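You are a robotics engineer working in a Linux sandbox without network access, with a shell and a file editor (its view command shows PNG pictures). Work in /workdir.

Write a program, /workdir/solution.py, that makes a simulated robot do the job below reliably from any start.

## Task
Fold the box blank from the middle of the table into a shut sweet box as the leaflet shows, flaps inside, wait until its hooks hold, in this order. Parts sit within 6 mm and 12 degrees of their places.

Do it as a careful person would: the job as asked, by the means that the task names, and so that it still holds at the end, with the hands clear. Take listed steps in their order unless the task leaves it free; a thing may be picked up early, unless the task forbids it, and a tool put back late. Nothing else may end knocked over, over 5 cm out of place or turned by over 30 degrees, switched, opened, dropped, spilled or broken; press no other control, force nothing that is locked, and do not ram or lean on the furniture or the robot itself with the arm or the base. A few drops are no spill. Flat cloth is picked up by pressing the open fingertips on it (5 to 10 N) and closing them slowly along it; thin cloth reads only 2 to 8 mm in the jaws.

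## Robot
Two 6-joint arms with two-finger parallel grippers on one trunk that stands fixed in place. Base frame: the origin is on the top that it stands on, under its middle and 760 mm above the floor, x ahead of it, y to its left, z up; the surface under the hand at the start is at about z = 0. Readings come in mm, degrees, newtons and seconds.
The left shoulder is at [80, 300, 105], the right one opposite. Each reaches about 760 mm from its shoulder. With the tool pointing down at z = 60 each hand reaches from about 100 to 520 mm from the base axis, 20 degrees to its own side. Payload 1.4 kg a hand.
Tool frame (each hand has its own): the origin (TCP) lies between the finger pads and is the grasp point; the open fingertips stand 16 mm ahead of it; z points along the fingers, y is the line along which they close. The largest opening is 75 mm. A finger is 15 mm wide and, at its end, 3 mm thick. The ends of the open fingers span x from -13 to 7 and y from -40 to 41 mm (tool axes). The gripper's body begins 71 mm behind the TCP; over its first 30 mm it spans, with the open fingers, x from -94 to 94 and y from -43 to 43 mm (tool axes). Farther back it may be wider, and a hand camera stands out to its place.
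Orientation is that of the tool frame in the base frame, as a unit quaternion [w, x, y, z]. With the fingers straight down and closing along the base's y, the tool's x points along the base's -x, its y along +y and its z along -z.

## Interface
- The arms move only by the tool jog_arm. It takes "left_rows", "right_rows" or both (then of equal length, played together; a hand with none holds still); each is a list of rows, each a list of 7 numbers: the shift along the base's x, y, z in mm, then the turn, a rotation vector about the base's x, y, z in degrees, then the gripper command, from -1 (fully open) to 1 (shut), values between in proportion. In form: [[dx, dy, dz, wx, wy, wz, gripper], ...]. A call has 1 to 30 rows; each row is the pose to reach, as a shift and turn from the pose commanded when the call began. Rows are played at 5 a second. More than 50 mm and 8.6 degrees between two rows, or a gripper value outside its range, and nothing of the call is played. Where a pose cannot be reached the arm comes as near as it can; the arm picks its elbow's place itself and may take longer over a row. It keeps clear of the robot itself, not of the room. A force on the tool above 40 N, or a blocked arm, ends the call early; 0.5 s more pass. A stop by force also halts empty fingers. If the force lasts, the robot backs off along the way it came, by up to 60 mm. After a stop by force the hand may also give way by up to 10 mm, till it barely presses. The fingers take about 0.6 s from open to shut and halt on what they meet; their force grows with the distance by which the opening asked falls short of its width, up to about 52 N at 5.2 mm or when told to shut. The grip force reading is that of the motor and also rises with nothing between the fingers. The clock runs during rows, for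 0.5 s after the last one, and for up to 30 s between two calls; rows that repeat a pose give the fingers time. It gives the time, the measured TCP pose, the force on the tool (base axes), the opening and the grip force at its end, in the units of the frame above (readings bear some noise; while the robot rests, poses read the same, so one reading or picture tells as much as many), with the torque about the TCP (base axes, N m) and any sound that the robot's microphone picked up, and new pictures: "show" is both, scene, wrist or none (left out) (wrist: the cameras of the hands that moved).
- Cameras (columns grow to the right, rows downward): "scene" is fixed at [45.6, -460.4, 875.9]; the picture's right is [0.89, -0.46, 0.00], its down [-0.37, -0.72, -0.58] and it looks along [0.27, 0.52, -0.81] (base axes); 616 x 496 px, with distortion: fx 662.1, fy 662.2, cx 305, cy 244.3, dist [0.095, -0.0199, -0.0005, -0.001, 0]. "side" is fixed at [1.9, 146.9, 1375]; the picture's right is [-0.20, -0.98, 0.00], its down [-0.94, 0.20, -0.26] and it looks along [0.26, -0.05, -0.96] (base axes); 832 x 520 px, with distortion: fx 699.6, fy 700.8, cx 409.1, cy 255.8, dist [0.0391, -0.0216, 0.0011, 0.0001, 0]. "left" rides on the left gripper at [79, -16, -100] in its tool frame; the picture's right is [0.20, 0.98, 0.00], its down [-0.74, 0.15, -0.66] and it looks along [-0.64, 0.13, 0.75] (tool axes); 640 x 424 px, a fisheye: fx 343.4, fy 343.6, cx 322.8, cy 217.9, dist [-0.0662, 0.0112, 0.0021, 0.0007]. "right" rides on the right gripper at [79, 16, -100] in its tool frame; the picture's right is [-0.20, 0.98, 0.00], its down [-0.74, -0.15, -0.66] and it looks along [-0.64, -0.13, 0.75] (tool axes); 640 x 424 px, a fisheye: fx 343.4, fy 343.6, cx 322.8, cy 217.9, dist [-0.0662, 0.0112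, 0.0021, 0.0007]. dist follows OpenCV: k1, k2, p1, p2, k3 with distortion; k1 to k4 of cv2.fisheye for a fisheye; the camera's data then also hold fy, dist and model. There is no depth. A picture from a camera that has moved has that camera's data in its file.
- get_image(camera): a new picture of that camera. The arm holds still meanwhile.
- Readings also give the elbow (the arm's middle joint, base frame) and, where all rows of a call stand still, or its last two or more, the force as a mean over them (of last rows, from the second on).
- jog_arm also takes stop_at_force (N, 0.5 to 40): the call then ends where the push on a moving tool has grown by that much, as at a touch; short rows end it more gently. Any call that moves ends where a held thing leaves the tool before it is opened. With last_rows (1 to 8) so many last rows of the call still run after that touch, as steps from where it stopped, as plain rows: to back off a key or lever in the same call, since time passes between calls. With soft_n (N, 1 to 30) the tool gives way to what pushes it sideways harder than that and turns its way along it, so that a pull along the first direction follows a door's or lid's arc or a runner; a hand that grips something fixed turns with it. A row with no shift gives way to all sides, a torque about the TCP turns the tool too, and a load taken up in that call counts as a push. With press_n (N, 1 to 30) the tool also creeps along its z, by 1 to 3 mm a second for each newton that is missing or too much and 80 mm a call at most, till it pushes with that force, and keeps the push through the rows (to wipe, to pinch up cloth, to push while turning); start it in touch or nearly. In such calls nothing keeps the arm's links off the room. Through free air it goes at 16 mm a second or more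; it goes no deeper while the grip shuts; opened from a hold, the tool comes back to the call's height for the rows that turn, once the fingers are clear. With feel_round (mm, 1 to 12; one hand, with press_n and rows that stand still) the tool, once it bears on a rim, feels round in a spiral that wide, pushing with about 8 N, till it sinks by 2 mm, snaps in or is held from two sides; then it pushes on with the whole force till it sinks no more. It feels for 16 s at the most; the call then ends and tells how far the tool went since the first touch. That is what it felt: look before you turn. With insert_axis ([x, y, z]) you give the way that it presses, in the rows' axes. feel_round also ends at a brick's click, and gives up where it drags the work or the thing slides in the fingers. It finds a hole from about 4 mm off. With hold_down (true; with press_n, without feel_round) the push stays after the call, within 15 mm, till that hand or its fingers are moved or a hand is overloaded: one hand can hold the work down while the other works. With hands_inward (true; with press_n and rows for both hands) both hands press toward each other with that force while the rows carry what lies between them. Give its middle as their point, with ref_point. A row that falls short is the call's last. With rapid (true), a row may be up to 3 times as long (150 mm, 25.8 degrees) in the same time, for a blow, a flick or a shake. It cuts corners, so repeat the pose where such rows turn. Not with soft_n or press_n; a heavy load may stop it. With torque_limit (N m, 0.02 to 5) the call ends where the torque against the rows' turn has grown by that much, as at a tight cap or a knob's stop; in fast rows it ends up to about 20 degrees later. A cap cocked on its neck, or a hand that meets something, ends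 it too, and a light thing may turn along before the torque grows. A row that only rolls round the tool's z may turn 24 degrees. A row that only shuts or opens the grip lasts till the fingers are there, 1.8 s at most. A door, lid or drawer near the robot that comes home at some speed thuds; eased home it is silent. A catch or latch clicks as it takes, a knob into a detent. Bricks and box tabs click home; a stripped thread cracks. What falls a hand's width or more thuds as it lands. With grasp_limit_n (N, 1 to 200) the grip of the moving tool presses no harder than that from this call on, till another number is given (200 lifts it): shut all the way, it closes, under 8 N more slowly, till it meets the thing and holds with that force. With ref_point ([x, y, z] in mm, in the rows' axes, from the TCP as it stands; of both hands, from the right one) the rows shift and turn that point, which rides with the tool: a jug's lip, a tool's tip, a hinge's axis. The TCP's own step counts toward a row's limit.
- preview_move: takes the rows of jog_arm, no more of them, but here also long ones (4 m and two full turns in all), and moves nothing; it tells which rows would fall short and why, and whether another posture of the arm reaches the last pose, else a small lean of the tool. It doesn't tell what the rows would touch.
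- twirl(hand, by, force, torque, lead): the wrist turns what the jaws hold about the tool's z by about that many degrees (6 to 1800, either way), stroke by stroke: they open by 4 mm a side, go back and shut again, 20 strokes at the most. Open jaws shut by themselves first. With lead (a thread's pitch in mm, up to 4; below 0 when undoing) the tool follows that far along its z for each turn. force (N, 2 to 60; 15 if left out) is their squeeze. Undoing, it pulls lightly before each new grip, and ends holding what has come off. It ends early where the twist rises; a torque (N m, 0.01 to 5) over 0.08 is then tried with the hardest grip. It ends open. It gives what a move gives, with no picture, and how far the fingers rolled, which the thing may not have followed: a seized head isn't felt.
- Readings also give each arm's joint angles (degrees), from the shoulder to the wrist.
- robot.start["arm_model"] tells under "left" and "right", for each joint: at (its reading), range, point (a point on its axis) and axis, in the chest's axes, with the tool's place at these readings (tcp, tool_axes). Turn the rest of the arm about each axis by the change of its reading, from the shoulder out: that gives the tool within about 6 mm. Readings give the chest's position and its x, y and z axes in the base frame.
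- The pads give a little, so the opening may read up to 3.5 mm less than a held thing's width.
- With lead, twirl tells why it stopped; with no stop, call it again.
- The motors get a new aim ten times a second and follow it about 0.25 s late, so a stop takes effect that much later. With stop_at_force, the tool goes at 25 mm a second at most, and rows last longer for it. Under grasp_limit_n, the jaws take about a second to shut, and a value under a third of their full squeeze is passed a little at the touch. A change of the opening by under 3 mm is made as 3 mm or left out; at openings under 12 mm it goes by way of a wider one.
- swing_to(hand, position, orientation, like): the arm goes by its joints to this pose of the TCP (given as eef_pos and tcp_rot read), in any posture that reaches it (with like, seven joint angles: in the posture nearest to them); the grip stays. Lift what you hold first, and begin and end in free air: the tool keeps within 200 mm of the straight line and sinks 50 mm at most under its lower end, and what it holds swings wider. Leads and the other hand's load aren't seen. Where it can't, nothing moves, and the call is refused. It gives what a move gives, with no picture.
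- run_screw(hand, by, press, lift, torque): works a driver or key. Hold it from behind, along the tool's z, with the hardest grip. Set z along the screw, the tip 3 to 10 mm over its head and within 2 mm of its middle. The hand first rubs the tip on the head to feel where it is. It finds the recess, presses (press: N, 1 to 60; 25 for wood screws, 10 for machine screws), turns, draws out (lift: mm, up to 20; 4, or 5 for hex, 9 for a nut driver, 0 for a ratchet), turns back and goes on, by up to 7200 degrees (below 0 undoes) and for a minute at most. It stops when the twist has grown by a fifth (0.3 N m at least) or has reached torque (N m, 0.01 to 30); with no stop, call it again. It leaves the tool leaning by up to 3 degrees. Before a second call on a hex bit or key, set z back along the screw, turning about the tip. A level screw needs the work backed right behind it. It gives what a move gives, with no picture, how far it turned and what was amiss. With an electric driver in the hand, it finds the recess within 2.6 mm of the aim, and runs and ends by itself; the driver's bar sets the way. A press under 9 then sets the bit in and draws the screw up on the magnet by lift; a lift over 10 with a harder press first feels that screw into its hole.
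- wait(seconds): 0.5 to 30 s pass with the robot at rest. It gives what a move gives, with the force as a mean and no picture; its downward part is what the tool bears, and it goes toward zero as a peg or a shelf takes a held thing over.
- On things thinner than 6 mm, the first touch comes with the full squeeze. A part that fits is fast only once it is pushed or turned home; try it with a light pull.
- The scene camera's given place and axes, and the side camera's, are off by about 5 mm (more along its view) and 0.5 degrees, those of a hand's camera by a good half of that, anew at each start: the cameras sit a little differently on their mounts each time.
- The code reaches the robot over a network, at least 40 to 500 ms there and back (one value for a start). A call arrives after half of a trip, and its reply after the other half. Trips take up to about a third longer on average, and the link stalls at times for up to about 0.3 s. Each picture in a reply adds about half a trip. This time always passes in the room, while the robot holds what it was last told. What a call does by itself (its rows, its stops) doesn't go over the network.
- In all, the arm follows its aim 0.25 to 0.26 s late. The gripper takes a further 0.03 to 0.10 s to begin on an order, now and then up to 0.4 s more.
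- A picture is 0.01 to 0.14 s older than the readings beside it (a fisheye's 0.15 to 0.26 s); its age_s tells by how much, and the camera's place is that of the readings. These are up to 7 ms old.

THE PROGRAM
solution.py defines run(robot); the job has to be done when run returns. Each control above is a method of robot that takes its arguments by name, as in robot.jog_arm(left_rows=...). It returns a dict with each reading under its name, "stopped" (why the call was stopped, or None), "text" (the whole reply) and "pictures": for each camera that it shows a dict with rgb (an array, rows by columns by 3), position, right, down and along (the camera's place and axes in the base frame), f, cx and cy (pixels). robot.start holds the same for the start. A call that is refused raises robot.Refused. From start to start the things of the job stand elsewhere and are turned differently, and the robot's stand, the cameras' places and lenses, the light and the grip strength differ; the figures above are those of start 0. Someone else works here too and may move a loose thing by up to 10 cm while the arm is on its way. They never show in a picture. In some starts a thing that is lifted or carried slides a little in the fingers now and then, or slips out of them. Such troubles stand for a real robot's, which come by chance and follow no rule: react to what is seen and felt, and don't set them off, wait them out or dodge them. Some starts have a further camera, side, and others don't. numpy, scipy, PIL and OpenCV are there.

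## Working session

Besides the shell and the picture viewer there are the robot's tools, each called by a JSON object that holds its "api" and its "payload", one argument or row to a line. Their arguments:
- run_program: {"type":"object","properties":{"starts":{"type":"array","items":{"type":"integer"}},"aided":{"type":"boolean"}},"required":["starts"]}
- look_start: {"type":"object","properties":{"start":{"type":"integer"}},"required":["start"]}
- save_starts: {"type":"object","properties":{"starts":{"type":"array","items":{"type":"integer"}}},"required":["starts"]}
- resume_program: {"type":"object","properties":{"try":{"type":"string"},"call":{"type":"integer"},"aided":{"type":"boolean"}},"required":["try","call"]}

Start 0 reads:
t: 0.0
left_eef_pos: [399.4, 297.9, 115.5]
left_tcp_rot: [0.003, -0.001, 1.0, -0.002]
left_force: [-0.1, -1.7, -0.2]
left_wrist_torque: [0.02, -0.04, -0.03]
left_width: 74.9
left_finger_force: 0.1
left_joint angles: [0.3, 24.7, 0.0, 76.6, 78.5, 89.8, 0.4]
left_elbow: [190.1, 299.1, 345.0]
right_eef_pos: [397.7, -298.3, 130.6]
right_tcp_rot: [0.0, 0.002, 1.0, 0.002]
right_force: [-0.4, 1.0, -0.7]
right_wrist_torque: [0.0, -0.02, -0.05]
right_width: 74.9
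right_finger_force: 0.0
right_joint angles: [0.2, 24.9, 0.0, 72.9, 82.3, 89.8, 0.4]
right_elbow: [190.8, -300.1, 344.9]
chest position: [-0.0, -0.2, 105.1]
chest axes: [[1.0, 0.0, 0.0], [0.0, 1.0, 0.0], [0.0, 0.0, 1.0]]
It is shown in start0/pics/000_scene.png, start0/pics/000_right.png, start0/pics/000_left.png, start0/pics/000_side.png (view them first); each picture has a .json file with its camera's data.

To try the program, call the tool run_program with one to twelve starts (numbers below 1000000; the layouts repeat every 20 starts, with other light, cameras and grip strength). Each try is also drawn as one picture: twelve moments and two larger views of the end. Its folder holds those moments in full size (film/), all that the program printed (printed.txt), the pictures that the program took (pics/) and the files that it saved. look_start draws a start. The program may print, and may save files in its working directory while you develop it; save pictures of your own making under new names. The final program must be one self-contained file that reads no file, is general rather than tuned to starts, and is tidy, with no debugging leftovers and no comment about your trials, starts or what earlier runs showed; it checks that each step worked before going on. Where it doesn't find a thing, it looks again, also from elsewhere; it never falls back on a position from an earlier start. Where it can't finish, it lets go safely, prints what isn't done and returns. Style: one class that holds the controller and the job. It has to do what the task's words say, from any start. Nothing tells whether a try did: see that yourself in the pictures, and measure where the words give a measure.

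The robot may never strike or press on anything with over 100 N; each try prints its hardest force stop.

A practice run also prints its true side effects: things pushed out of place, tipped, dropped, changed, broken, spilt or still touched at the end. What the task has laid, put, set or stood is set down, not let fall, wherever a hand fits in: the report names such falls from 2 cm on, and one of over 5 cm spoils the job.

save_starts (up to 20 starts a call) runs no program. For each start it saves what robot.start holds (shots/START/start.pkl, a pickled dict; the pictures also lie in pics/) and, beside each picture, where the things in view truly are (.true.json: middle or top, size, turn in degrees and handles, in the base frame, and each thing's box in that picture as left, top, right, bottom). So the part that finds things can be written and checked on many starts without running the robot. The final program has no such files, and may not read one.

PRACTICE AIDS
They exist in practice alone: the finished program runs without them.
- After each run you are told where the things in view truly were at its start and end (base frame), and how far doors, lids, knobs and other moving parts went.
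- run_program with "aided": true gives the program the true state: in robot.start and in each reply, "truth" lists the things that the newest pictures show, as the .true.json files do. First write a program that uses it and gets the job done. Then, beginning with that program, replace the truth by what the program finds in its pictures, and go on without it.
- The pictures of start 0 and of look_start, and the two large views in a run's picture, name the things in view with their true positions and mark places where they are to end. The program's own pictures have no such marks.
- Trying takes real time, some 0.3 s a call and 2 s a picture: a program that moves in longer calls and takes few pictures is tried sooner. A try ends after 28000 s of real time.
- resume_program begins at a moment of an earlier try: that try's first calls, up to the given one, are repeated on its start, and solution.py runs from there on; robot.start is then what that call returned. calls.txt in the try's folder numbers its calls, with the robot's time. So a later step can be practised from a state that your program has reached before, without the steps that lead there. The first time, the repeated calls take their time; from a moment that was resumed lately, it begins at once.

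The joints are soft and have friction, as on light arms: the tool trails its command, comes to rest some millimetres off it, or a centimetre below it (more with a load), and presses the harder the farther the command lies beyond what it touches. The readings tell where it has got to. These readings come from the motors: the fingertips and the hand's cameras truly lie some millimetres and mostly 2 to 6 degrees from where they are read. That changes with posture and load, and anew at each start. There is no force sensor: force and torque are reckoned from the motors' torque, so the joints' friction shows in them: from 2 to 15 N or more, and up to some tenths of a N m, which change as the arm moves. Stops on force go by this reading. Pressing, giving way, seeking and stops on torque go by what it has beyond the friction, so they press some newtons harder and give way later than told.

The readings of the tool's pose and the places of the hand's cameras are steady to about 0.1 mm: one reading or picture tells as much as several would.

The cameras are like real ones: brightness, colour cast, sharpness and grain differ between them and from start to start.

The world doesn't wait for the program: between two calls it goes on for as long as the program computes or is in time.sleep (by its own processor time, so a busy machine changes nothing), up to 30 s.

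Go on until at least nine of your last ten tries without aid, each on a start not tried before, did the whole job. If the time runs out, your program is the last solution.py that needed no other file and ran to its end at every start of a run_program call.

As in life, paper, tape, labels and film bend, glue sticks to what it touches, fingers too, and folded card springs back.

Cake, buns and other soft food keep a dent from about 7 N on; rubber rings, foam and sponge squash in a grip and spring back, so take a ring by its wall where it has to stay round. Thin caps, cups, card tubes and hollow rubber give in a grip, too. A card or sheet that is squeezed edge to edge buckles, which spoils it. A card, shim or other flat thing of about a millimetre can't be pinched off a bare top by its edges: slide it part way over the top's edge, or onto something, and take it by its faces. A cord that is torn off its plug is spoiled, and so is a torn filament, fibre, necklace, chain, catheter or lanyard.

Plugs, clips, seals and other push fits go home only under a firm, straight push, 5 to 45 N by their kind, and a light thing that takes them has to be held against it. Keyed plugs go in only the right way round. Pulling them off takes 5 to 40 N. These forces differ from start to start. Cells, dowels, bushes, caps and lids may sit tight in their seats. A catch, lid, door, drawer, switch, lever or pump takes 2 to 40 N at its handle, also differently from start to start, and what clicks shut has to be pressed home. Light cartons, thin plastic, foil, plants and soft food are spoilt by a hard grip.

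```bash
cd /workdir; ls -laR . | head -50; for f in start0/pics/*.json; do echo $f; cat $f; echo; done; nproc; free -g; python3 -c "import cv2, scipy, numpy; print(cv2.__version__, scipy.__version__, numpy.__version__)"
```

```text
.:
total 16
drwxr-xr-x  4 agent agent 4096 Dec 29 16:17 .
drwxr-xr-x 22 root  root  4096 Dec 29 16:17 ..
drwxr-xr-x  2 agent agent 4096 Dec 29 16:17 pics
drwxr-xr-x  3 agent agent 4096 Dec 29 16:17 start0

./pics:
total 8
drwxr-xr-x 2 agent agent 4096 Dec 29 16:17 .
drwxr-xr-x 4 agent agent 4096 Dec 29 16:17 ..

./start0:
total 12
drwxr-xr-x 3 agent agent 4096 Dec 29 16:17 .
drwxr-xr-x 4 agent agent 4096 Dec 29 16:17 ..
drwxr-xr-x 2 agent agent 4096 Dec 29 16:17 pics

./start0/pics:
total 1788
drwxr-xr-x 2 agent agent   4096 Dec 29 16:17 .
drwxr-xr-x 3 agent agent   4096 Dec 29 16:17 ..
-rw-r--r-- 1 agent agent    270 Jan  1  1970 000_left.json
-rw-r--r-- 1 agent agent 303109 Jan  1  1970 000_left.png
-rw-r--r-- 1 agent agent    272 Jan  1  1970 000_right.json
-rw-r--r-- 1 agent agent 399144 Jan  1  1970 000_right.png
-rw-r--r-- 1 agent agent    272 Jan  1  1970 000_scene.json
-rw-r--r-- 1 agent agent 476721 Jan  1  1970 000_scene.png
-rw-r--r-- 1 agent agent    273 Jan  1  1970 000_side.json
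-rw-r--r-- 1 agent agent 615566 Jan  1  1970 000_side.png
start0/pics/000_left.json
{"position": [320.6, 281.9, 215.3], "right": [-0.2038, 0.979, -0.0035], "down": [0.7358, 0.1555, 0.6592], "along": [0.6459, 0.1317, -0.752], "f": 343.4, "cx": 322.8, "cy": 217.9, "fy": 343.6, "dist": [-0.0662, 0.0112, 0.0021, 0.0007], "model": "fisheye", "age_s": 0.187}
start0/pics/000_right.json
{"position": [319.1, -280.9, 231.4], "right": [0.2064, 0.9785, 0.0024], "down": [0.7392, -0.1575, 0.6548], "along": [0.641, -0.1334, -0.7559], "f": 343.4, "cx": 322.8, "cy": 217.9, "fy": 343.6, "dist": [-0.0662, 0.0112, 0.0021, 0.0007], "model": "fisheye", "age_s": 0.229}
start0/pics/000_scene.json
{"position": [45.6, -460.4, 875.9], "right": [0.8892, -0.4575, 0.0], "down": [-0.3724, -0.7237, -0.581], "along": [0.2658, 0.5167, -0.8139], "f": 662.1, "cx": 305.0, "cy": 244.3, "fy": 662.2, "dist": [0.095, -0.0199, -0.0005, -0.001, 0], "model": "radial", "age_s": 0.033}
start0/pics/000_side.json
{"position": [1.9, 146.9, 1375.0], "right": [-0.2035, -0.9791, 0.0], "down": [-0.9444, 0.1963, -0.2638], "along": [0.2583, -0.0537, -0.9646], "f": 699.6, "cx": 409.1, "cy": 255.8, "fy": 700.8, "dist": [0.0391, -0.0216, 0.0011, 0.0001, 0], "model": "radial", "age_s": 0.038}
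2
               total        used        free      shared  buff/cache   available
Mem:               3           0           3           0           0           3
Swap:              0           0           0
4.12.0 1.16.1 2.3.5
```

View /workdir/start0/pics/000_scene.png

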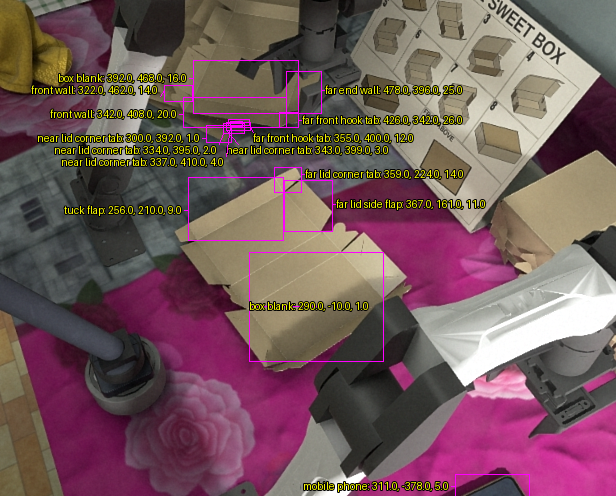

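View /workdir/start0/pics/000_side.png

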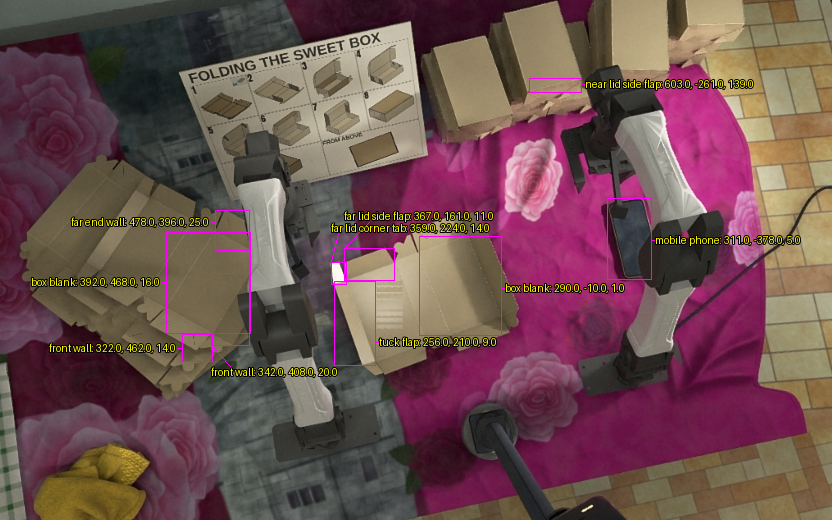

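View /workdir/start0/pics/000_left.png

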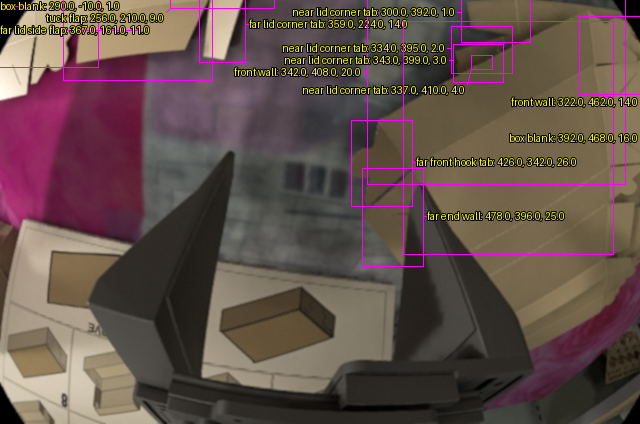

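View /workdir/start0/pics/000_right.png

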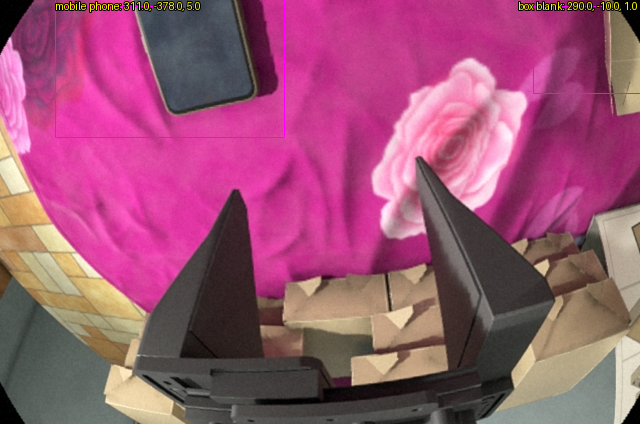

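{"api": "save_starts", "payload": {
  "starts": [0,1,2,3,4,5,6,7,8,9,10,11,12,13,14,15,16,17,18,19]
}}

```text
shots/0: start.pkl, pics/000_scene.true.json, pics/000_right.true.json, pics/000_left.true.json, pics/000_side.true.json
shots/1: start.pkl, pics/000_scene.true.json, pics/000_right.true.json, pics/000_left.true.json, pics/000_side.true.json
shots/2: start.pkl, pics/000_scene.true.json, pics/000_right.true.json, pics/000_left.true.json, pics/000_side.true.json
shots/3: start.pkl, pics/000_scene.true.json, pics/000_right.true.json, pics/000_left.true.json, pics/000_side.true.json
shots/4: start.pkl, pics/000_scene.true.json, pics/000_right.true.json, pics/000_left.true.json, pics/000_side.true.json
shots/5: start.pkl, pics/000_scene.true.json, pics/000_right.true.json, pics/000_left.true.json, pics/000_side.true.json
shots/6: start.pkl, pics/000_scene.true.json, pics/000_right.true.json, pics/000_left.true.json, pics/000_side.true.json
shots/7: start.pkl, pics/000_scene.true.json, pics/000_right.true.json, pics/000_left.true.json, pics/000_side.true.json
shots/8: start.pkl, pics/000_scene.true.json, pics/000_right.true.json, pics/000_left.true.json, pics/000_side.true.json
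shots/9: start.pkl, pics/000_scene.true.json, pics/000_right.true.json, pics/000_left.true.json, pics/000_side.true.json
shots/10: start.pkl, pics/000_scene.true.json, pics/000_right.true.json, pics/000_left.true.json, pics/000_side.true.json
shots/11: start.pkl, pics/000_scene.true.json, pics/000_right.true.json, pics/000_left.true.json, pics/000_side.true.json
shots/12: start.pkl, pics/000_scene.true.json, pics/000_right.true.json, pics/000_left.true.json, pics/000_side.true.json
shots/13: start.pkl, pics/000_scene.true.json, pics/000_right.true.json, pics/000_left.true.json, pics/000_side.true.json
shots/14: start.pkl, pics/000_scene.true.json, pics/000_right.true.json, pics/000_left.true.json, pics/000_side.true.json
shots/15: start.pkl, pics/000_scene.true.json, pics/000_right.true.json, pics/000_left.true.json, pics/000_side.true.json
shots/16: start.pkl, pics/000_scene.true.json, pics/000_right.true.json, pics/000_left.true.json, pics/000_side.true.json
shots/17: start.pkl, pics/000_scene.true.json, pics/000_right.true.json, pics/000_left.true.json, pics/000_side.true.json
shots/18: start.pkl, pics/000_scene.true.json, pics/000_right.true.json, pics/000_left.true.json, pics/000_side.true.json
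shots/19: start.pkl, pics/000_scene.true.json, pics/000_right.true.json, pics/000_left.true.json, pics/000_side.true.json
```

```bash
cd /workdir; ls -R shots/0; for f in shots/0/pics/*.true.json; do echo $f; cat $f; echo; done; python3 -c "
import pickle
s=pickle.load(open('shots/0/start.pkl','rb'))
for k,v in s.items():
    if k=='pictures':
        for c,p in v.items():
            print(c,{a:(b if a!='rgb' else b.shape) for a,b in p.items()})
    else: print(k,v)
"
```

```text
shots/0:
pics
start.pkl

shots/0/pics:
000_left.json
000_left.png
000_left.true.json
000_right.json
000_right.png
000_right.true.json
000_scene.json
000_scene.png
000_scene.true.json
000_side.json
000_side.png
000_side.true.json
shots/0/pics/000_left.true.json
{"time_s": 0.0, "things": [{"name": "box blank", "centre": [290.0, -10.0, 1.0], "size": [108.0, 178.0, 1.0], "yaw": -81.0, "tilt": 0, "foot_top_z": [0.0, 2.0], "box": [-22, -94, 98, 67]}, {"name": "far front hook tab", "centre": [426.0, 342.0, 26.0], "handles": [[437.0, 331.0, 32.0]], "moves": "turns", "axis": [-0.63, -0.75, 0.21], "pivot": [411.0, 349.0, 20.0], "now": 20.0, "shut_open": [90.0, 0.0], "box": [351, 120, 412, 206]}, {"name": "far lid corner tab", "centre": [359.0, 224.0, 14.0], "handles": [[374.0, 223.0, 17.0]], "moves": "turns", "axis": [0.13, -0.82, -0.56], "pivot": [341.0, 223.0, 9.0], "now": 16.0, "shut_open": [90.0, 0.0], "box": [199, -9, 245, 62]}, {"name": "far front hook tab", "centre": [355.0, 400.0, 12.0], "handles": [[363.0, 386.0, 12.0]], "moves": "turns", "axis": [-0.77, -0.64, -0.02], "pivot": [341.0, 412.0, 12.0], "now": -0.0, "shut_open": [90.0, 0.0]}, {"name": "far end wall", "centre": [478.0, 396.0, 25.0], "handles": [[491.0, 385.0, 32.0]], "moves": "turns", "axis": [-0.64, -0.77, -0.02], "pivot": [460.0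, 411.0, 16.0], "now": 22.0, "shut_open": [90.0, 0.0], "box": [362, 168, 423, 266]}, {"name": "front wall", "centre": [342.0, 408.0, 20.0], "handles": [[330.0, 394.0, 24.0]], "moves": "turns", "axis": [-0.77, 0.64, 0.0], "pivot": [358.0, 426.0, 15.0], "now": 13.0, "shut_open": [90.0, 0.0], "box": [367, -47, 625, 184]}, {"name": "near lid corner tab", "centre": [343.0, 399.0, 3.0], "handles": [[353.0, 387.0, 3.0]], "moves": "turns", "axis": [-0.8, -0.6, 0.0], "pivot": [333.0, 414.0, 3.0], "now": 0.0, "shut_open": [90.0, 0.0], "box": [453, 44, 503, 82]}, {"name": "near lid corner tab", "centre": [334.0, 395.0, 2.0], "handles": [[344.0, 384.0, 2.0]], "moves": "turns", "axis": [-0.79, -0.62, 0.0], "pivot": [323.0, 410.0, 2.0], "now": 0.0, "shut_open": [90.0, 0.0], "box": [451, 26, 512, 73]}, {"name": "near lid corner tab", "centre": [337.0, 410.0, 4.0], "handles": [[347.0, 398.0, 4.0]], "moves": "turns", "axis": [-0.82, -0.57, 0.0], "pivot": [327.0, 426.0, 4.0], "now": 0.0, "shut_open": [90.0, 0.0], "box": [471, 55, 492, 69]}, {"name": "mobile phone", "centre": [311.0, -378.0, 5.0], "size": [76.0, 9.0, 164.0], "yaw": -93.0, "tilt": 90, "foot_top_z": [0.0, 9.0]}, {"name": "far lid side flap", "centre": [367.0, 161.0, 11.0], "handles": [[378.0, 163.0, 18.0]], "moves": "turns", "axis": [0.15, -0.99, 0.0], "pivot": [352.0, 159.0, 1.0], "now": 33.9, "shut_open": [90.0, 0.0], "box": [63, -18, 212, 80]}, {"name": "near lid corner tab", "centre": [300.0, 392.0, 1.0], "handles": [[309.0, 379.0, 1.0]], "moves": "turns", "axis": [-0.88, -0.48, 0.0], "pivot": [292.0, 409.0, 1.0], "now": 0.0, "shut_open": [90.0, 0.0], "box": [461, -15, 530, 42]}, {"name": "tuck flap", "centre": [256.0, 210.0, 9.0], "handles": [[255.0, 217.0, 14.0]], "moves": "turns", "axis": [0.99, 0.15, 0.0], "pivot": [258.0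, 198.0, 1.0], "now": 34.0, "shut_open": [90.0, 0.0], "box": [170, -146, 274, 8]}, {"name": "box blank", "centre": [392.0, 468.0, 16.0], "size": [108.0, 178.0, 1.0], "yaw": -130.0, "tilt": 1, "foot_top_z": [14.0, 17.0], "box": [403, 21, 613, 254]}, {"name": "near lid side flap", "centre": [603.0, -261.0, 139.0], "handles": [[602.0, -262.0, 126.0]], "moves": "turns", "axis": [0.02, -1.0, 0.07], "pivot": [603.0, -259.0, 157.0], "now": 88.7, "shut_open": [90.0, 0.0]}, {"name": "front wall", "centre": [322.0, 462.0, 14.0], "handles": [[309.0, 449.0, 14.0]], "moves": "turns", "axis": [-0.72, 0.69, 0.0], "pivot": [339.0, 480.0, 14.0], "now": -0.0, "shut_open": [90.0, 0.0], "box": [579, 16, 642, 94]}]}
shots/0/pics/000_right.true.json
{"time_s": 0.0, "things": [{"name": "box blank", "centre": [290.0, -10.0, 1.0], "size": [108.0, 178.0, 1.0], "yaw": -81.0, "tilt": 0, "foot_top_z": [0.0, 2.0], "box": [533, -106, 674, 93]}, {"name": "far front hook tab", "centre": [426.0, 342.0, 26.0], "handles": [[437.0, 331.0, 32.0]], "moves": "turns", "axis": [-0.63, -0.75, 0.21], "pivot": [411.0, 349.0, 20.0], "now": 20.0, "shut_open": [90.0, 0.0]}, {"name": "far lid corner tab", "centre": [359.0, 224.0, 14.0], "handles": [[374.0, 223.0, 17.0]], "moves": "turns", "axis": [0.13, -0.82, -0.56], "pivot": [341.0, 223.0, 9.0], "now": 16.0, "shut_open": [90.0, 0.0]}, {"name": "far front hook tab", "centre": [355.0, 400.0, 12.0], "handles": [[363.0, 386.0, 12.0]], "moves": "turns", "axis": [-0.77, -0.64, -0.02], "pivot": [341.0, 412.0, 12.0], "now": -0.0, "shut_open": [90.0, 0.0]}, {"name": "far end wall", "centre": [478.0, 396.0, 25.0], "handles": [[491.0, 385.0, 32.0]], "moves": "turns", "axis": [-0.64, -0.77, -0.02], "pivot": [460.0, 411.0, 16.0], "now": 22.0, "shut_open": [90.0, 0.0]}, {"name": "front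 wall", "centre": [342.0, 408.0, 20.0], "handles": [[330.0, 394.0, 24.0]], "moves": "turns", "axis": [-0.77, 0.64, 0.0], "pivot": [358.0, 426.0, 15.0], "now": 13.0, "shut_open": [90.0, 0.0]}, {"name": "near lid corner tab", "centre": [343.0, 399.0, 3.0], "handles": [[353.0, 387.0, 3.0]], "moves": "turns", "axis": [-0.8, -0.6, 0.0], "pivot": [333.0, 414.0, 3.0], "now": 0.0, "shut_open": [90.0, 0.0]}, {"name": "near lid corner tab", "centre": [334.0, 395.0, 2.0], "handles": [[344.0, 384.0, 2.0]], "moves": "turns", "axis": [-0.79, -0.62, 0.0], "pivot": [323.0, 410.0, 2.0], "now": 0.0, "shut_open": [90.0, 0.0]}, {"name": "near lid corner tab", "centre": [337.0, 410.0, 4.0], "handles": [[347.0, 398.0, 4.0]], "moves": "turns", "axis": [-0.82, -0.57, 0.0], "pivot": [327.0, 426.0, 4.0], "now": 0.0, "shut_open": [90.0, 0.0]}, {"name": "mobile phone", "centre": [311.0, -378.0, 5.0], "size": [76.0, 9.0, 164.0], "yaw": -93.0, "tilt": 90, "foot_top_z": [0.0, 9.0], "box": [55, -119, 284, 137]}, {"name": "far lid side flap", "centre": [367.0, 161.0, 11.0], "handles": [[378.0, 163.0, 18.0]], "moves": "turns", "axis": [0.15, -0.99, 0.0], "pivot": [352.0, 159.0, 1.0], "now": 33.9, "shut_open": [90.0, 0.0]}, {"name": "near lid corner tab", "centre": [300.0, 392.0, 1.0], "handles": [[309.0, 379.0, 1.0]], "moves": "turns", "axis": [-0.88, -0.48, 0.0], "pivot": [292.0, 409.0, 1.0], "now": 0.0, "shut_open": [90.0, 0.0]}, {"name": "tuck flap", "centre": [256.0, 210.0, 9.0], "handles": [[255.0, 217.0, 14.0]], "moves": "turns", "axis": [0.99, 0.15, 0.0], "pivot": [258.0, 198.0, 1.0], "now": 34.0, "shut_open": [90.0, 0.0]}, {"name": "box blank", "centre": [392.0, 468.0, 16.0], "size": [108.0, 178.0, 1.0], "yaw": -130.0, "tilt": 1, "foot_top_z": [14.0, 17.0]}, {"name": "near lid side flap", "centre":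 [603.0, -261.0, 139.0], "handles": [[602.0, -262.0, 126.0]], "moves": "turns", "axis": [0.02, -1.0, 0.07], "pivot": [603.0, -259.0, 157.0], "now": 88.7, "shut_open": [90.0, 0.0]}, {"name": "front wall", "centre": [322.0, 462.0, 14.0], "handles": [[309.0, 449.0, 14.0]], "moves": "turns", "axis": [-0.72, 0.69, 0.0], "pivot": [339.0, 480.0, 14.0], "now": -0.0, "shut_open": [90.0, 0.0]}]}
shots/0/pics/000_scene.true.json
{"time_s": 0.0, "things": [{"name": "box blank", "centre": [290.0, -10.0, 1.0], "size": [108.0, 178.0, 1.0], "yaw": -81.0, "tilt": 0, "foot_top_z": [0.0, 2.0], "box": [249, 252, 383, 361]}, {"name": "far front hook tab", "centre": [426.0, 342.0, 26.0], "handles": [[437.0, 331.0, 32.0]], "moves": "turns", "axis": [-0.63, -0.75, 0.21], "pivot": [411.0, 349.0, 20.0], "now": 20.0, "shut_open": [90.0, 0.0], "box": [279, 112, 298, 127]}, {"name": "far lid corner tab", "centre": [359.0, 224.0, 14.0], "handles": [[374.0, 223.0, 17.0]], "moves": "turns", "axis": [0.13, -0.82, -0.56], "pivot": [341.0, 223.0, 9.0], "now": 16.0, "shut_open": [90.0, 0.0], "box": [274, 167, 301, 192]}, {"name": "far front hook tab", "centre": [355.0, 400.0, 12.0], "handles": [[363.0, 386.0, 12.0]], "moves": "turns", "axis": [-0.77, -0.64, -0.02], "pivot": [341.0, 412.0, 12.0], "now": -0.0, "shut_open": [90.0, 0.0], "box": [228, 119, 249, 125]}, {"name": "far end wall", "centre": [478.0, 396.0, 25.0], "handles": [[491.0, 385.0, 32.0]], "moves": "turns", "axis": [-0.64, -0.77, -0.02], "pivot": [460.0, 411.0, 16.0], "now": 22.0, "shut_open": [90.0, 0.0], "box": [286, 71, 321, 113]}, {"name": "front wall", "centre": [342.0, 408.0, 20.0], "handles": [[330.0, 394.0, 24.0]], "moves": "turns", "axis": [-0.77, 0.64, 0.0], "pivot": [358.0, 426.0, 15.0], "now": 13.0, "shut_open": [90.0, 0.0], "box":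 [183, 97, 286, 127]}, {"name": "near lid corner tab", "centre": [343.0, 399.0, 3.0], "handles": [[353.0, 387.0, 3.0]], "moves": "turns", "axis": [-0.8, -0.6, 0.0], "pivot": [333.0, 414.0, 3.0], "now": 0.0, "shut_open": [90.0, 0.0], "box": [226, 122, 250, 130]}, {"name": "near lid corner tab", "centre": [334.0, 395.0, 2.0], "handles": [[344.0, 384.0, 2.0]], "moves": "turns", "axis": [-0.79, -0.62, 0.0], "pivot": [323.0, 410.0, 2.0], "now": 0.0, "shut_open": [90.0, 0.0], "box": [223, 123, 244, 133]}, {"name": "near lid corner tab", "centre": [337.0, 410.0, 4.0], "handles": [[347.0, 398.0, 4.0]], "moves": "turns", "axis": [-0.82, -0.57, 0.0], "pivot": [327.0, 426.0, 4.0], "now": 0.0, "shut_open": [90.0, 0.0], "box": [230, 121, 242, 126]}, {"name": "mobile phone", "centre": [311.0, -378.0, 5.0], "size": [76.0, 9.0, 164.0], "yaw": -93.0, "tilt": 90, "foot_top_z": [0.0, 9.0], "box": [455, 474, 529, 500]}, {"name": "far lid side flap", "centre": [367.0, 161.0, 11.0], "handles": [[378.0, 163.0, 18.0]], "moves": "turns", "axis": [0.15, -0.99, 0.0], "pivot": [352.0, 159.0, 1.0], "now": 33.9, "shut_open": [90.0, 0.0], "box": [284, 180, 332, 231]}, {"name": "near lid corner tab", "centre": [300.0, 392.0, 1.0], "handles": [[309.0, 379.0, 1.0]], "moves": "turns", "axis": [-0.88, -0.48, 0.0], "pivot": [292.0, 409.0, 1.0], "now": 0.0, "shut_open": [90.0, 0.0], "box": [206, 125, 231, 142]}, {"name": "tuck flap", "centre": [256.0, 210.0, 9.0], "handles": [[255.0, 217.0, 14.0]], "moves": "turns", "axis": [0.99, 0.15, 0.0], "pivot": [258.0, 198.0, 1.0], "now": 34.0, "shut_open": [90.0, 0.0], "box": [188, 177, 283, 240]}, {"name": "box blank", "centre": [392.0, 468.0, 16.0], "size": [108.0, 178.0, 1.0], "yaw": -130.0, "tilt": 1, "foot_top_z": [14.0, 17.0], "box": [193, 60, 298, 113]}, {"name":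 "near lid side flap", "centre": [603.0, -261.0, 139.0], "handles": [[602.0, -262.0, 126.0]], "moves": "turns", "axis": [0.02, -1.0, 0.07], "pivot": [603.0, -259.0, 157.0], "now": 88.7, "shut_open": [90.0, 0.0]}, {"name": "front wall", "centre": [322.0, 462.0, 14.0], "handles": [[309.0, 449.0, 14.0]], "moves": "turns", "axis": [-0.72, 0.69, 0.0], "pivot": [339.0, 480.0, 14.0], "now": -0.0, "shut_open": [90.0, 0.0], "box": [164, 85, 192, 101]}]}
shots/0/pics/000_side.true.json
{"time_s": 0.0, "things": [{"name": "box blank", "centre": [290.0, -10.0, 1.0], "size": [108.0, 178.0, 1.0], "yaw": -81.0, "tilt": 0, "foot_top_z": [0.0, 2.0], "box": [419, 236, 501, 335]}, {"name": "far front hook tab", "centre": [426.0, 342.0, 26.0], "handles": [[437.0, 331.0, 32.0]], "moves": "turns", "axis": [-0.63, -0.75, 0.21], "pivot": [411.0, 349.0, 20.0], "now": 20.0, "shut_open": [90.0, 0.0]}, {"name": "far lid corner tab", "centre": [359.0, 224.0, 14.0], "handles": [[374.0, 223.0, 17.0]], "moves": "turns", "axis": [0.13, -0.82, -0.56], "pivot": [341.0, 223.0, 9.0], "now": 16.0, "shut_open": [90.0, 0.0], "box": [331, 262, 346, 284]}, {"name": "far front hook tab", "centre": [355.0, 400.0, 12.0], "handles": [[363.0, 386.0, 12.0]], "moves": "turns", "axis": [-0.77, -0.64, -0.02], "pivot": [341.0, 412.0, 12.0], "now": -0.0, "shut_open": [90.0, 0.0]}, {"name": "far end wall", "centre": [478.0, 396.0, 25.0], "handles": [[491.0, 385.0, 32.0]], "moves": "turns", "axis": [-0.64, -0.77, -0.02], "pivot": [460.0, 411.0, 16.0], "now": 22.0, "shut_open": [90.0, 0.0], "box": [215, 210, 249, 250]}, {"name": "front wall", "centre": [342.0, 408.0, 20.0], "handles": [[330.0, 394.0, 24.0]], "moves": "turns", "axis": [-0.77, 0.64, 0.0], "pivot": [358.0, 426.0, 15.0], "now": 13.0, "shut_open": [90.0, 0.0], "box":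 [211, 273, 249, 345]}, {"name": "near lid corner tab", "centre": [343.0, 399.0, 3.0], "handles": [[353.0, 387.0, 3.0]], "moves": "turns", "axis": [-0.8, -0.6, 0.0], "pivot": [333.0, 414.0, 3.0], "now": 0.0, "shut_open": [90.0, 0.0]}, {"name": "near lid corner tab", "centre": [334.0, 395.0, 2.0], "handles": [[344.0, 384.0, 2.0]], "moves": "turns", "axis": [-0.79, -0.62, 0.0], "pivot": [323.0, 410.0, 2.0], "now": 0.0, "shut_open": [90.0, 0.0]}, {"name": "near lid corner tab", "centre": [337.0, 410.0, 4.0], "handles": [[347.0, 398.0, 4.0]], "moves": "turns", "axis": [-0.82, -0.57, 0.0], "pivot": [327.0, 426.0, 4.0], "now": 0.0, "shut_open": [90.0, 0.0]}, {"name": "mobile phone", "centre": [311.0, -378.0, 5.0], "size": [76.0, 9.0, 164.0], "yaw": -93.0, "tilt": 90, "foot_top_z": [0.0, 9.0], "box": [607, 198, 651, 279]}, {"name": "far lid side flap", "centre": [367.0, 161.0, 11.0], "handles": [[378.0, 163.0, 18.0]], "moves": "turns", "axis": [0.15, -0.99, 0.0], "pivot": [352.0, 159.0, 1.0], "now": 33.9, "shut_open": [90.0, 0.0], "box": [344, 248, 394, 280]}, {"name": "near lid corner tab", "centre": [300.0, 392.0, 1.0], "handles": [[309.0, 379.0, 1.0]], "moves": "turns", "axis": [-0.88, -0.48, 0.0], "pivot": [292.0, 409.0, 1.0], "now": 0.0, "shut_open": [90.0, 0.0]}, {"name": "tuck flap", "centre": [256.0, 210.0, 9.0], "handles": [[255.0, 217.0, 14.0]], "moves": "turns", "axis": [0.99, 0.15, 0.0], "pivot": [258.0, 198.0, 1.0], "now": 34.0, "shut_open": [90.0, 0.0], "box": [334, 281, 375, 365]}, {"name": "box blank", "centre": [392.0, 468.0, 16.0], "size": [108.0, 178.0, 1.0], "yaw": -130.0, "tilt": 1, "foot_top_z": [14.0, 17.0], "box": [166, 232, 250, 333]}, {"name": "near lid side flap", "centre": [603.0, -261.0, 139.0], "handles": [[602.0, -262.0, 126.0]], "moves": "turns",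 "axis": [0.02, -1.0, 0.07], "pivot": [603.0, -259.0, 157.0], "now": 88.7, "shut_open": [90.0, 0.0], "box": [529, 78, 581, 92]}, {"name": "front wall", "centre": [322.0, 462.0, 14.0], "handles": [[309.0, 449.0, 14.0]], "moves": "turns", "axis": [-0.72, 0.69, 0.0], "pivot": [339.0, 480.0, 14.0], "now": -0.0, "shut_open": [90.0, 0.0], "box": [182, 334, 212, 361]}]}
stopped None
text t: 0.0
left_eef_pos: [399.4, 297.9, 115.5]
left_tcp_rot: [0.003, -0.001, 1.0, -0.002]
left_force: [-0.1, -1.7, -0.2]
left_wrist_torque: [0.02, -0.04, -0.03]
left_width: 74.9
left_finger_force: 0.1
left_joint angles: [0.3, 24.7, 0.0, 76.6, 78.5, 89.8, 0.4]
left_elbow: [190.1, 299.1, 345.0]
right_eef_pos: [397.7, -298.3, 130.6]
right_tcp_rot: [0.0, 0.002, 1.0, 0.002]
right_force: [-0.4, 1.0, -0.7]
right_wrist_torque: [0.0, -0.02, -0.05]
right_width: 74.9
right_finger_force: 0.0
right_joint angles: [0.2, 24.9, 0.0, 72.9, 82.3, 89.8, 0.4]
right_elbow: [190.8, -300.1, 344.9]
chest position: [-0.0, -0.2, 105.1]
chest axes: [[1.0, 0.0, 0.0], [0.0, 1.0, 0.0], [0.0, 0.0, 1.0]]
t 0.0
left_eef_pos [399.4, 297.9, 115.5]
left_tcp_rot [0.003, -0.001, 1.0, -0.002]
left_force [-0.1, -1.7, -0.2]
left_wrist_torque [0.02, -0.04, -0.03]
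left_width 74.9
left_finger_force 0.1
left_joint angles [0.3, 24.7, 0.0, 76.6, 78.5, 89.8, 0.4]
left_elbow [190.1, 299.1, 345.0]
right_eef_pos [397.7, -298.3, 130.6]
right_tcp_rot [0.0, 0.002, 1.0, 0.002]
right_force [-0.4, 1.0, -0.7]
right_wrist_torque [0.0, -0.02, -0.05]
right_width 74.9
right_finger_force 0.0
right_joint angles [0.2, 24.9, 0.0, 72.9, 82.3, 89.8, 0.4]
right_elbow [190.8, -300.1, 344.9]
chest position [-0.0, -0.2, 105.1]
chest axes [[1.0, 0.0, 0.0], [0.0, 1.0, 0.0], [0.0, 0.0, 1.0]]
scene {'position': array([  45.6, -460.4,  875.9]), 'right': array([ 0.8892, -0.4575,  0.    ]), 'down': array([-0.3724, -0.7237, -0.581 ]), 'along': array([ 0.2658,  0.5167, -0.8139]), 'f': 662.1, 'cx': 305.0, 'cy': 244.3, 'fy': 662.2, 'dist': array([ 0.095 , -0.0199, -0.0005, -0.001 ,  0.    ]), 'model': 'radial', 'age_s': 0.033, 'rgb': (496, 616, 3)}
right {'position': array([ 319.1, -280.9,  231.4]), 'right': array([0.2064, 0.9785, 0.0024]), 'down': array([ 0.7392, -0.1575,  0.6548]), 'along': array([ 0.641 , -0.1334, -0.7559]), 'f': 343.4, 'cx': 322.8, 'cy': 217.9, 'fy': 343.6, 'dist': array([-0.0662,  0.0112,  0.0021,  0.0007]), 'model': 'fisheye', 'age_s': 0.229, 'rgb': (424, 640, 3)}
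left {'position': array([320.6, 281.9, 215.3]), 'right': array([-0.2038,  0.979 , -0.0035]), 'down': array([0.7358, 0.1555, 0.6592]), 'along': array([ 0.6459,  0.1317, -0.752 ]), 'f': 343.4, 'cx': 322.8, 'cy': 217.9, 'fy': 343.6, 'dist': array([-0.0662,  0.0112,  0.0021,  0.0007]), 'model': 'fisheye', 'age_s': 0.187, 'rgb': (424, 640, 3)}
side {'position': array([   1.9,  146.9, 1375. ]), 'right': array([-0.2035, -0.9791,  0.    ]), 'down': array([-0.9444,  0.1963, -0.2638]), 'along': array([ 0.2583, -0.0537, -0.9646]), 'f': 699.6, 'cx': 409.1, 'cy': 255.8, 'fy': 700.8, 'dist': array([ 0.0391, -0.0216,  0.0011,  0.0001,  0.    ]), 'model': 'radial', 'age_s': 0.038, 'rgb': (520, 832, 3)}
arm_model {'left': {'at': [0.28, 24.66, 0.0, 76.56, 78.46, 89.83, 0.35], 'range': [[-148.0, 173.0], [-88.0, 118.0], [0.0, 0.0], [2.0, 175.0], [-88.0, 88.0], [2.0, 178.0], [-118.0, 118.0]], 'point': [[60.0, 300.0, -40.9], [80.0, 299.9, 0.0], [80.0, 299.9, 0.0], [190.2, 299.3, 240.0], [442.1, 298.1, 251.1], [482.1, 298.0, 177.3], [442.8, 298.0, 141.8]], 'axis': [[0.0, 0.0, -1.0], [0.0048, 1.0, 0.0], [0.0, 0.0, 0.0], [0.0048, 1.0, 0.0], [0.0048, 1.0, 0.0], [1.0, -0.0048, 0.0056], [-0.0056, 0.003, 1.0]], 'slides': [False, False, False, False, False, False, False], 'tcp': [399.5, 297.6, 10.6], 'tool_axes': [[-1.0, -0.0013, -0.0056], [-0.0013, 1.0, -0.003], [0.0056, -0.003, -1.0]]}, 'right': {'at': [0.18, 24.88, 0.0, 72.89, 82.27, 89.84, 0.36], 'range': [[-148.0, 173.0], [-88.0, 118.0], [0.0, 0.0], [2.0, 175.0], [-88.0, 88.0], [2.0, 178.0], [-118.0, 118.0]], 'point': [[60.0, -300.0, -40.9], [80.0, -299.9, 0.0], [80.0, -299.9, 0.0], [191.1, -299.6, 239.5], [442.0, -298.8, 265.8], [481.4, -298.7, 191.8], [441.9, -298.7, 156.5]], 'axis': [[0.0, 0.0, 1.0], [-0.0031, 1.0, 0.0], [0.0, 0.0, 0.0], [-0.0031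, 1.0, 0.0], [-0.0031, 1.0, 0.0], [-1.0, -0.0031, 0.0007], [-0.0007, 0.0028, -1.0]], 'slides': [False, False, False, False, False, False, False], 'tcp': [397.8, -298.2, 25.6], 'tool_axes': [[-1.0, 0.0031, 0.0007], [0.0031, 1.0, 0.0028], [-0.0007, 0.0028, -1.0]]}}
```

```bash
cd /workdir; mkdir -p tmp; python3 -c "
import cv2
im=cv2.imread('shots/0/pics/000_side.png')
c=im[10:210,170:440]
cv2.imwrite('tmp/leaf.png',cv2.resize(c,None,fx=5,fy=5,interpolation=cv2.INTER_CUBIC))
c=im[220:390,320:530]
cv2.imwrite('tmp/blank.png',cv2.resize(c,None,fx=5,fy=5,interpolation=cv2.INTER_CUBIC))
im=cv2.imread('shots/0/pics/000_scene.png')
c=im[150:380,160:430]
cv2.imwrite('tmp/blank2.png',cv2.resize(c,None,fx=4,fy=4,interpolation=cv2.INTER_CUBIC))
"
```

```text
(no output)
```

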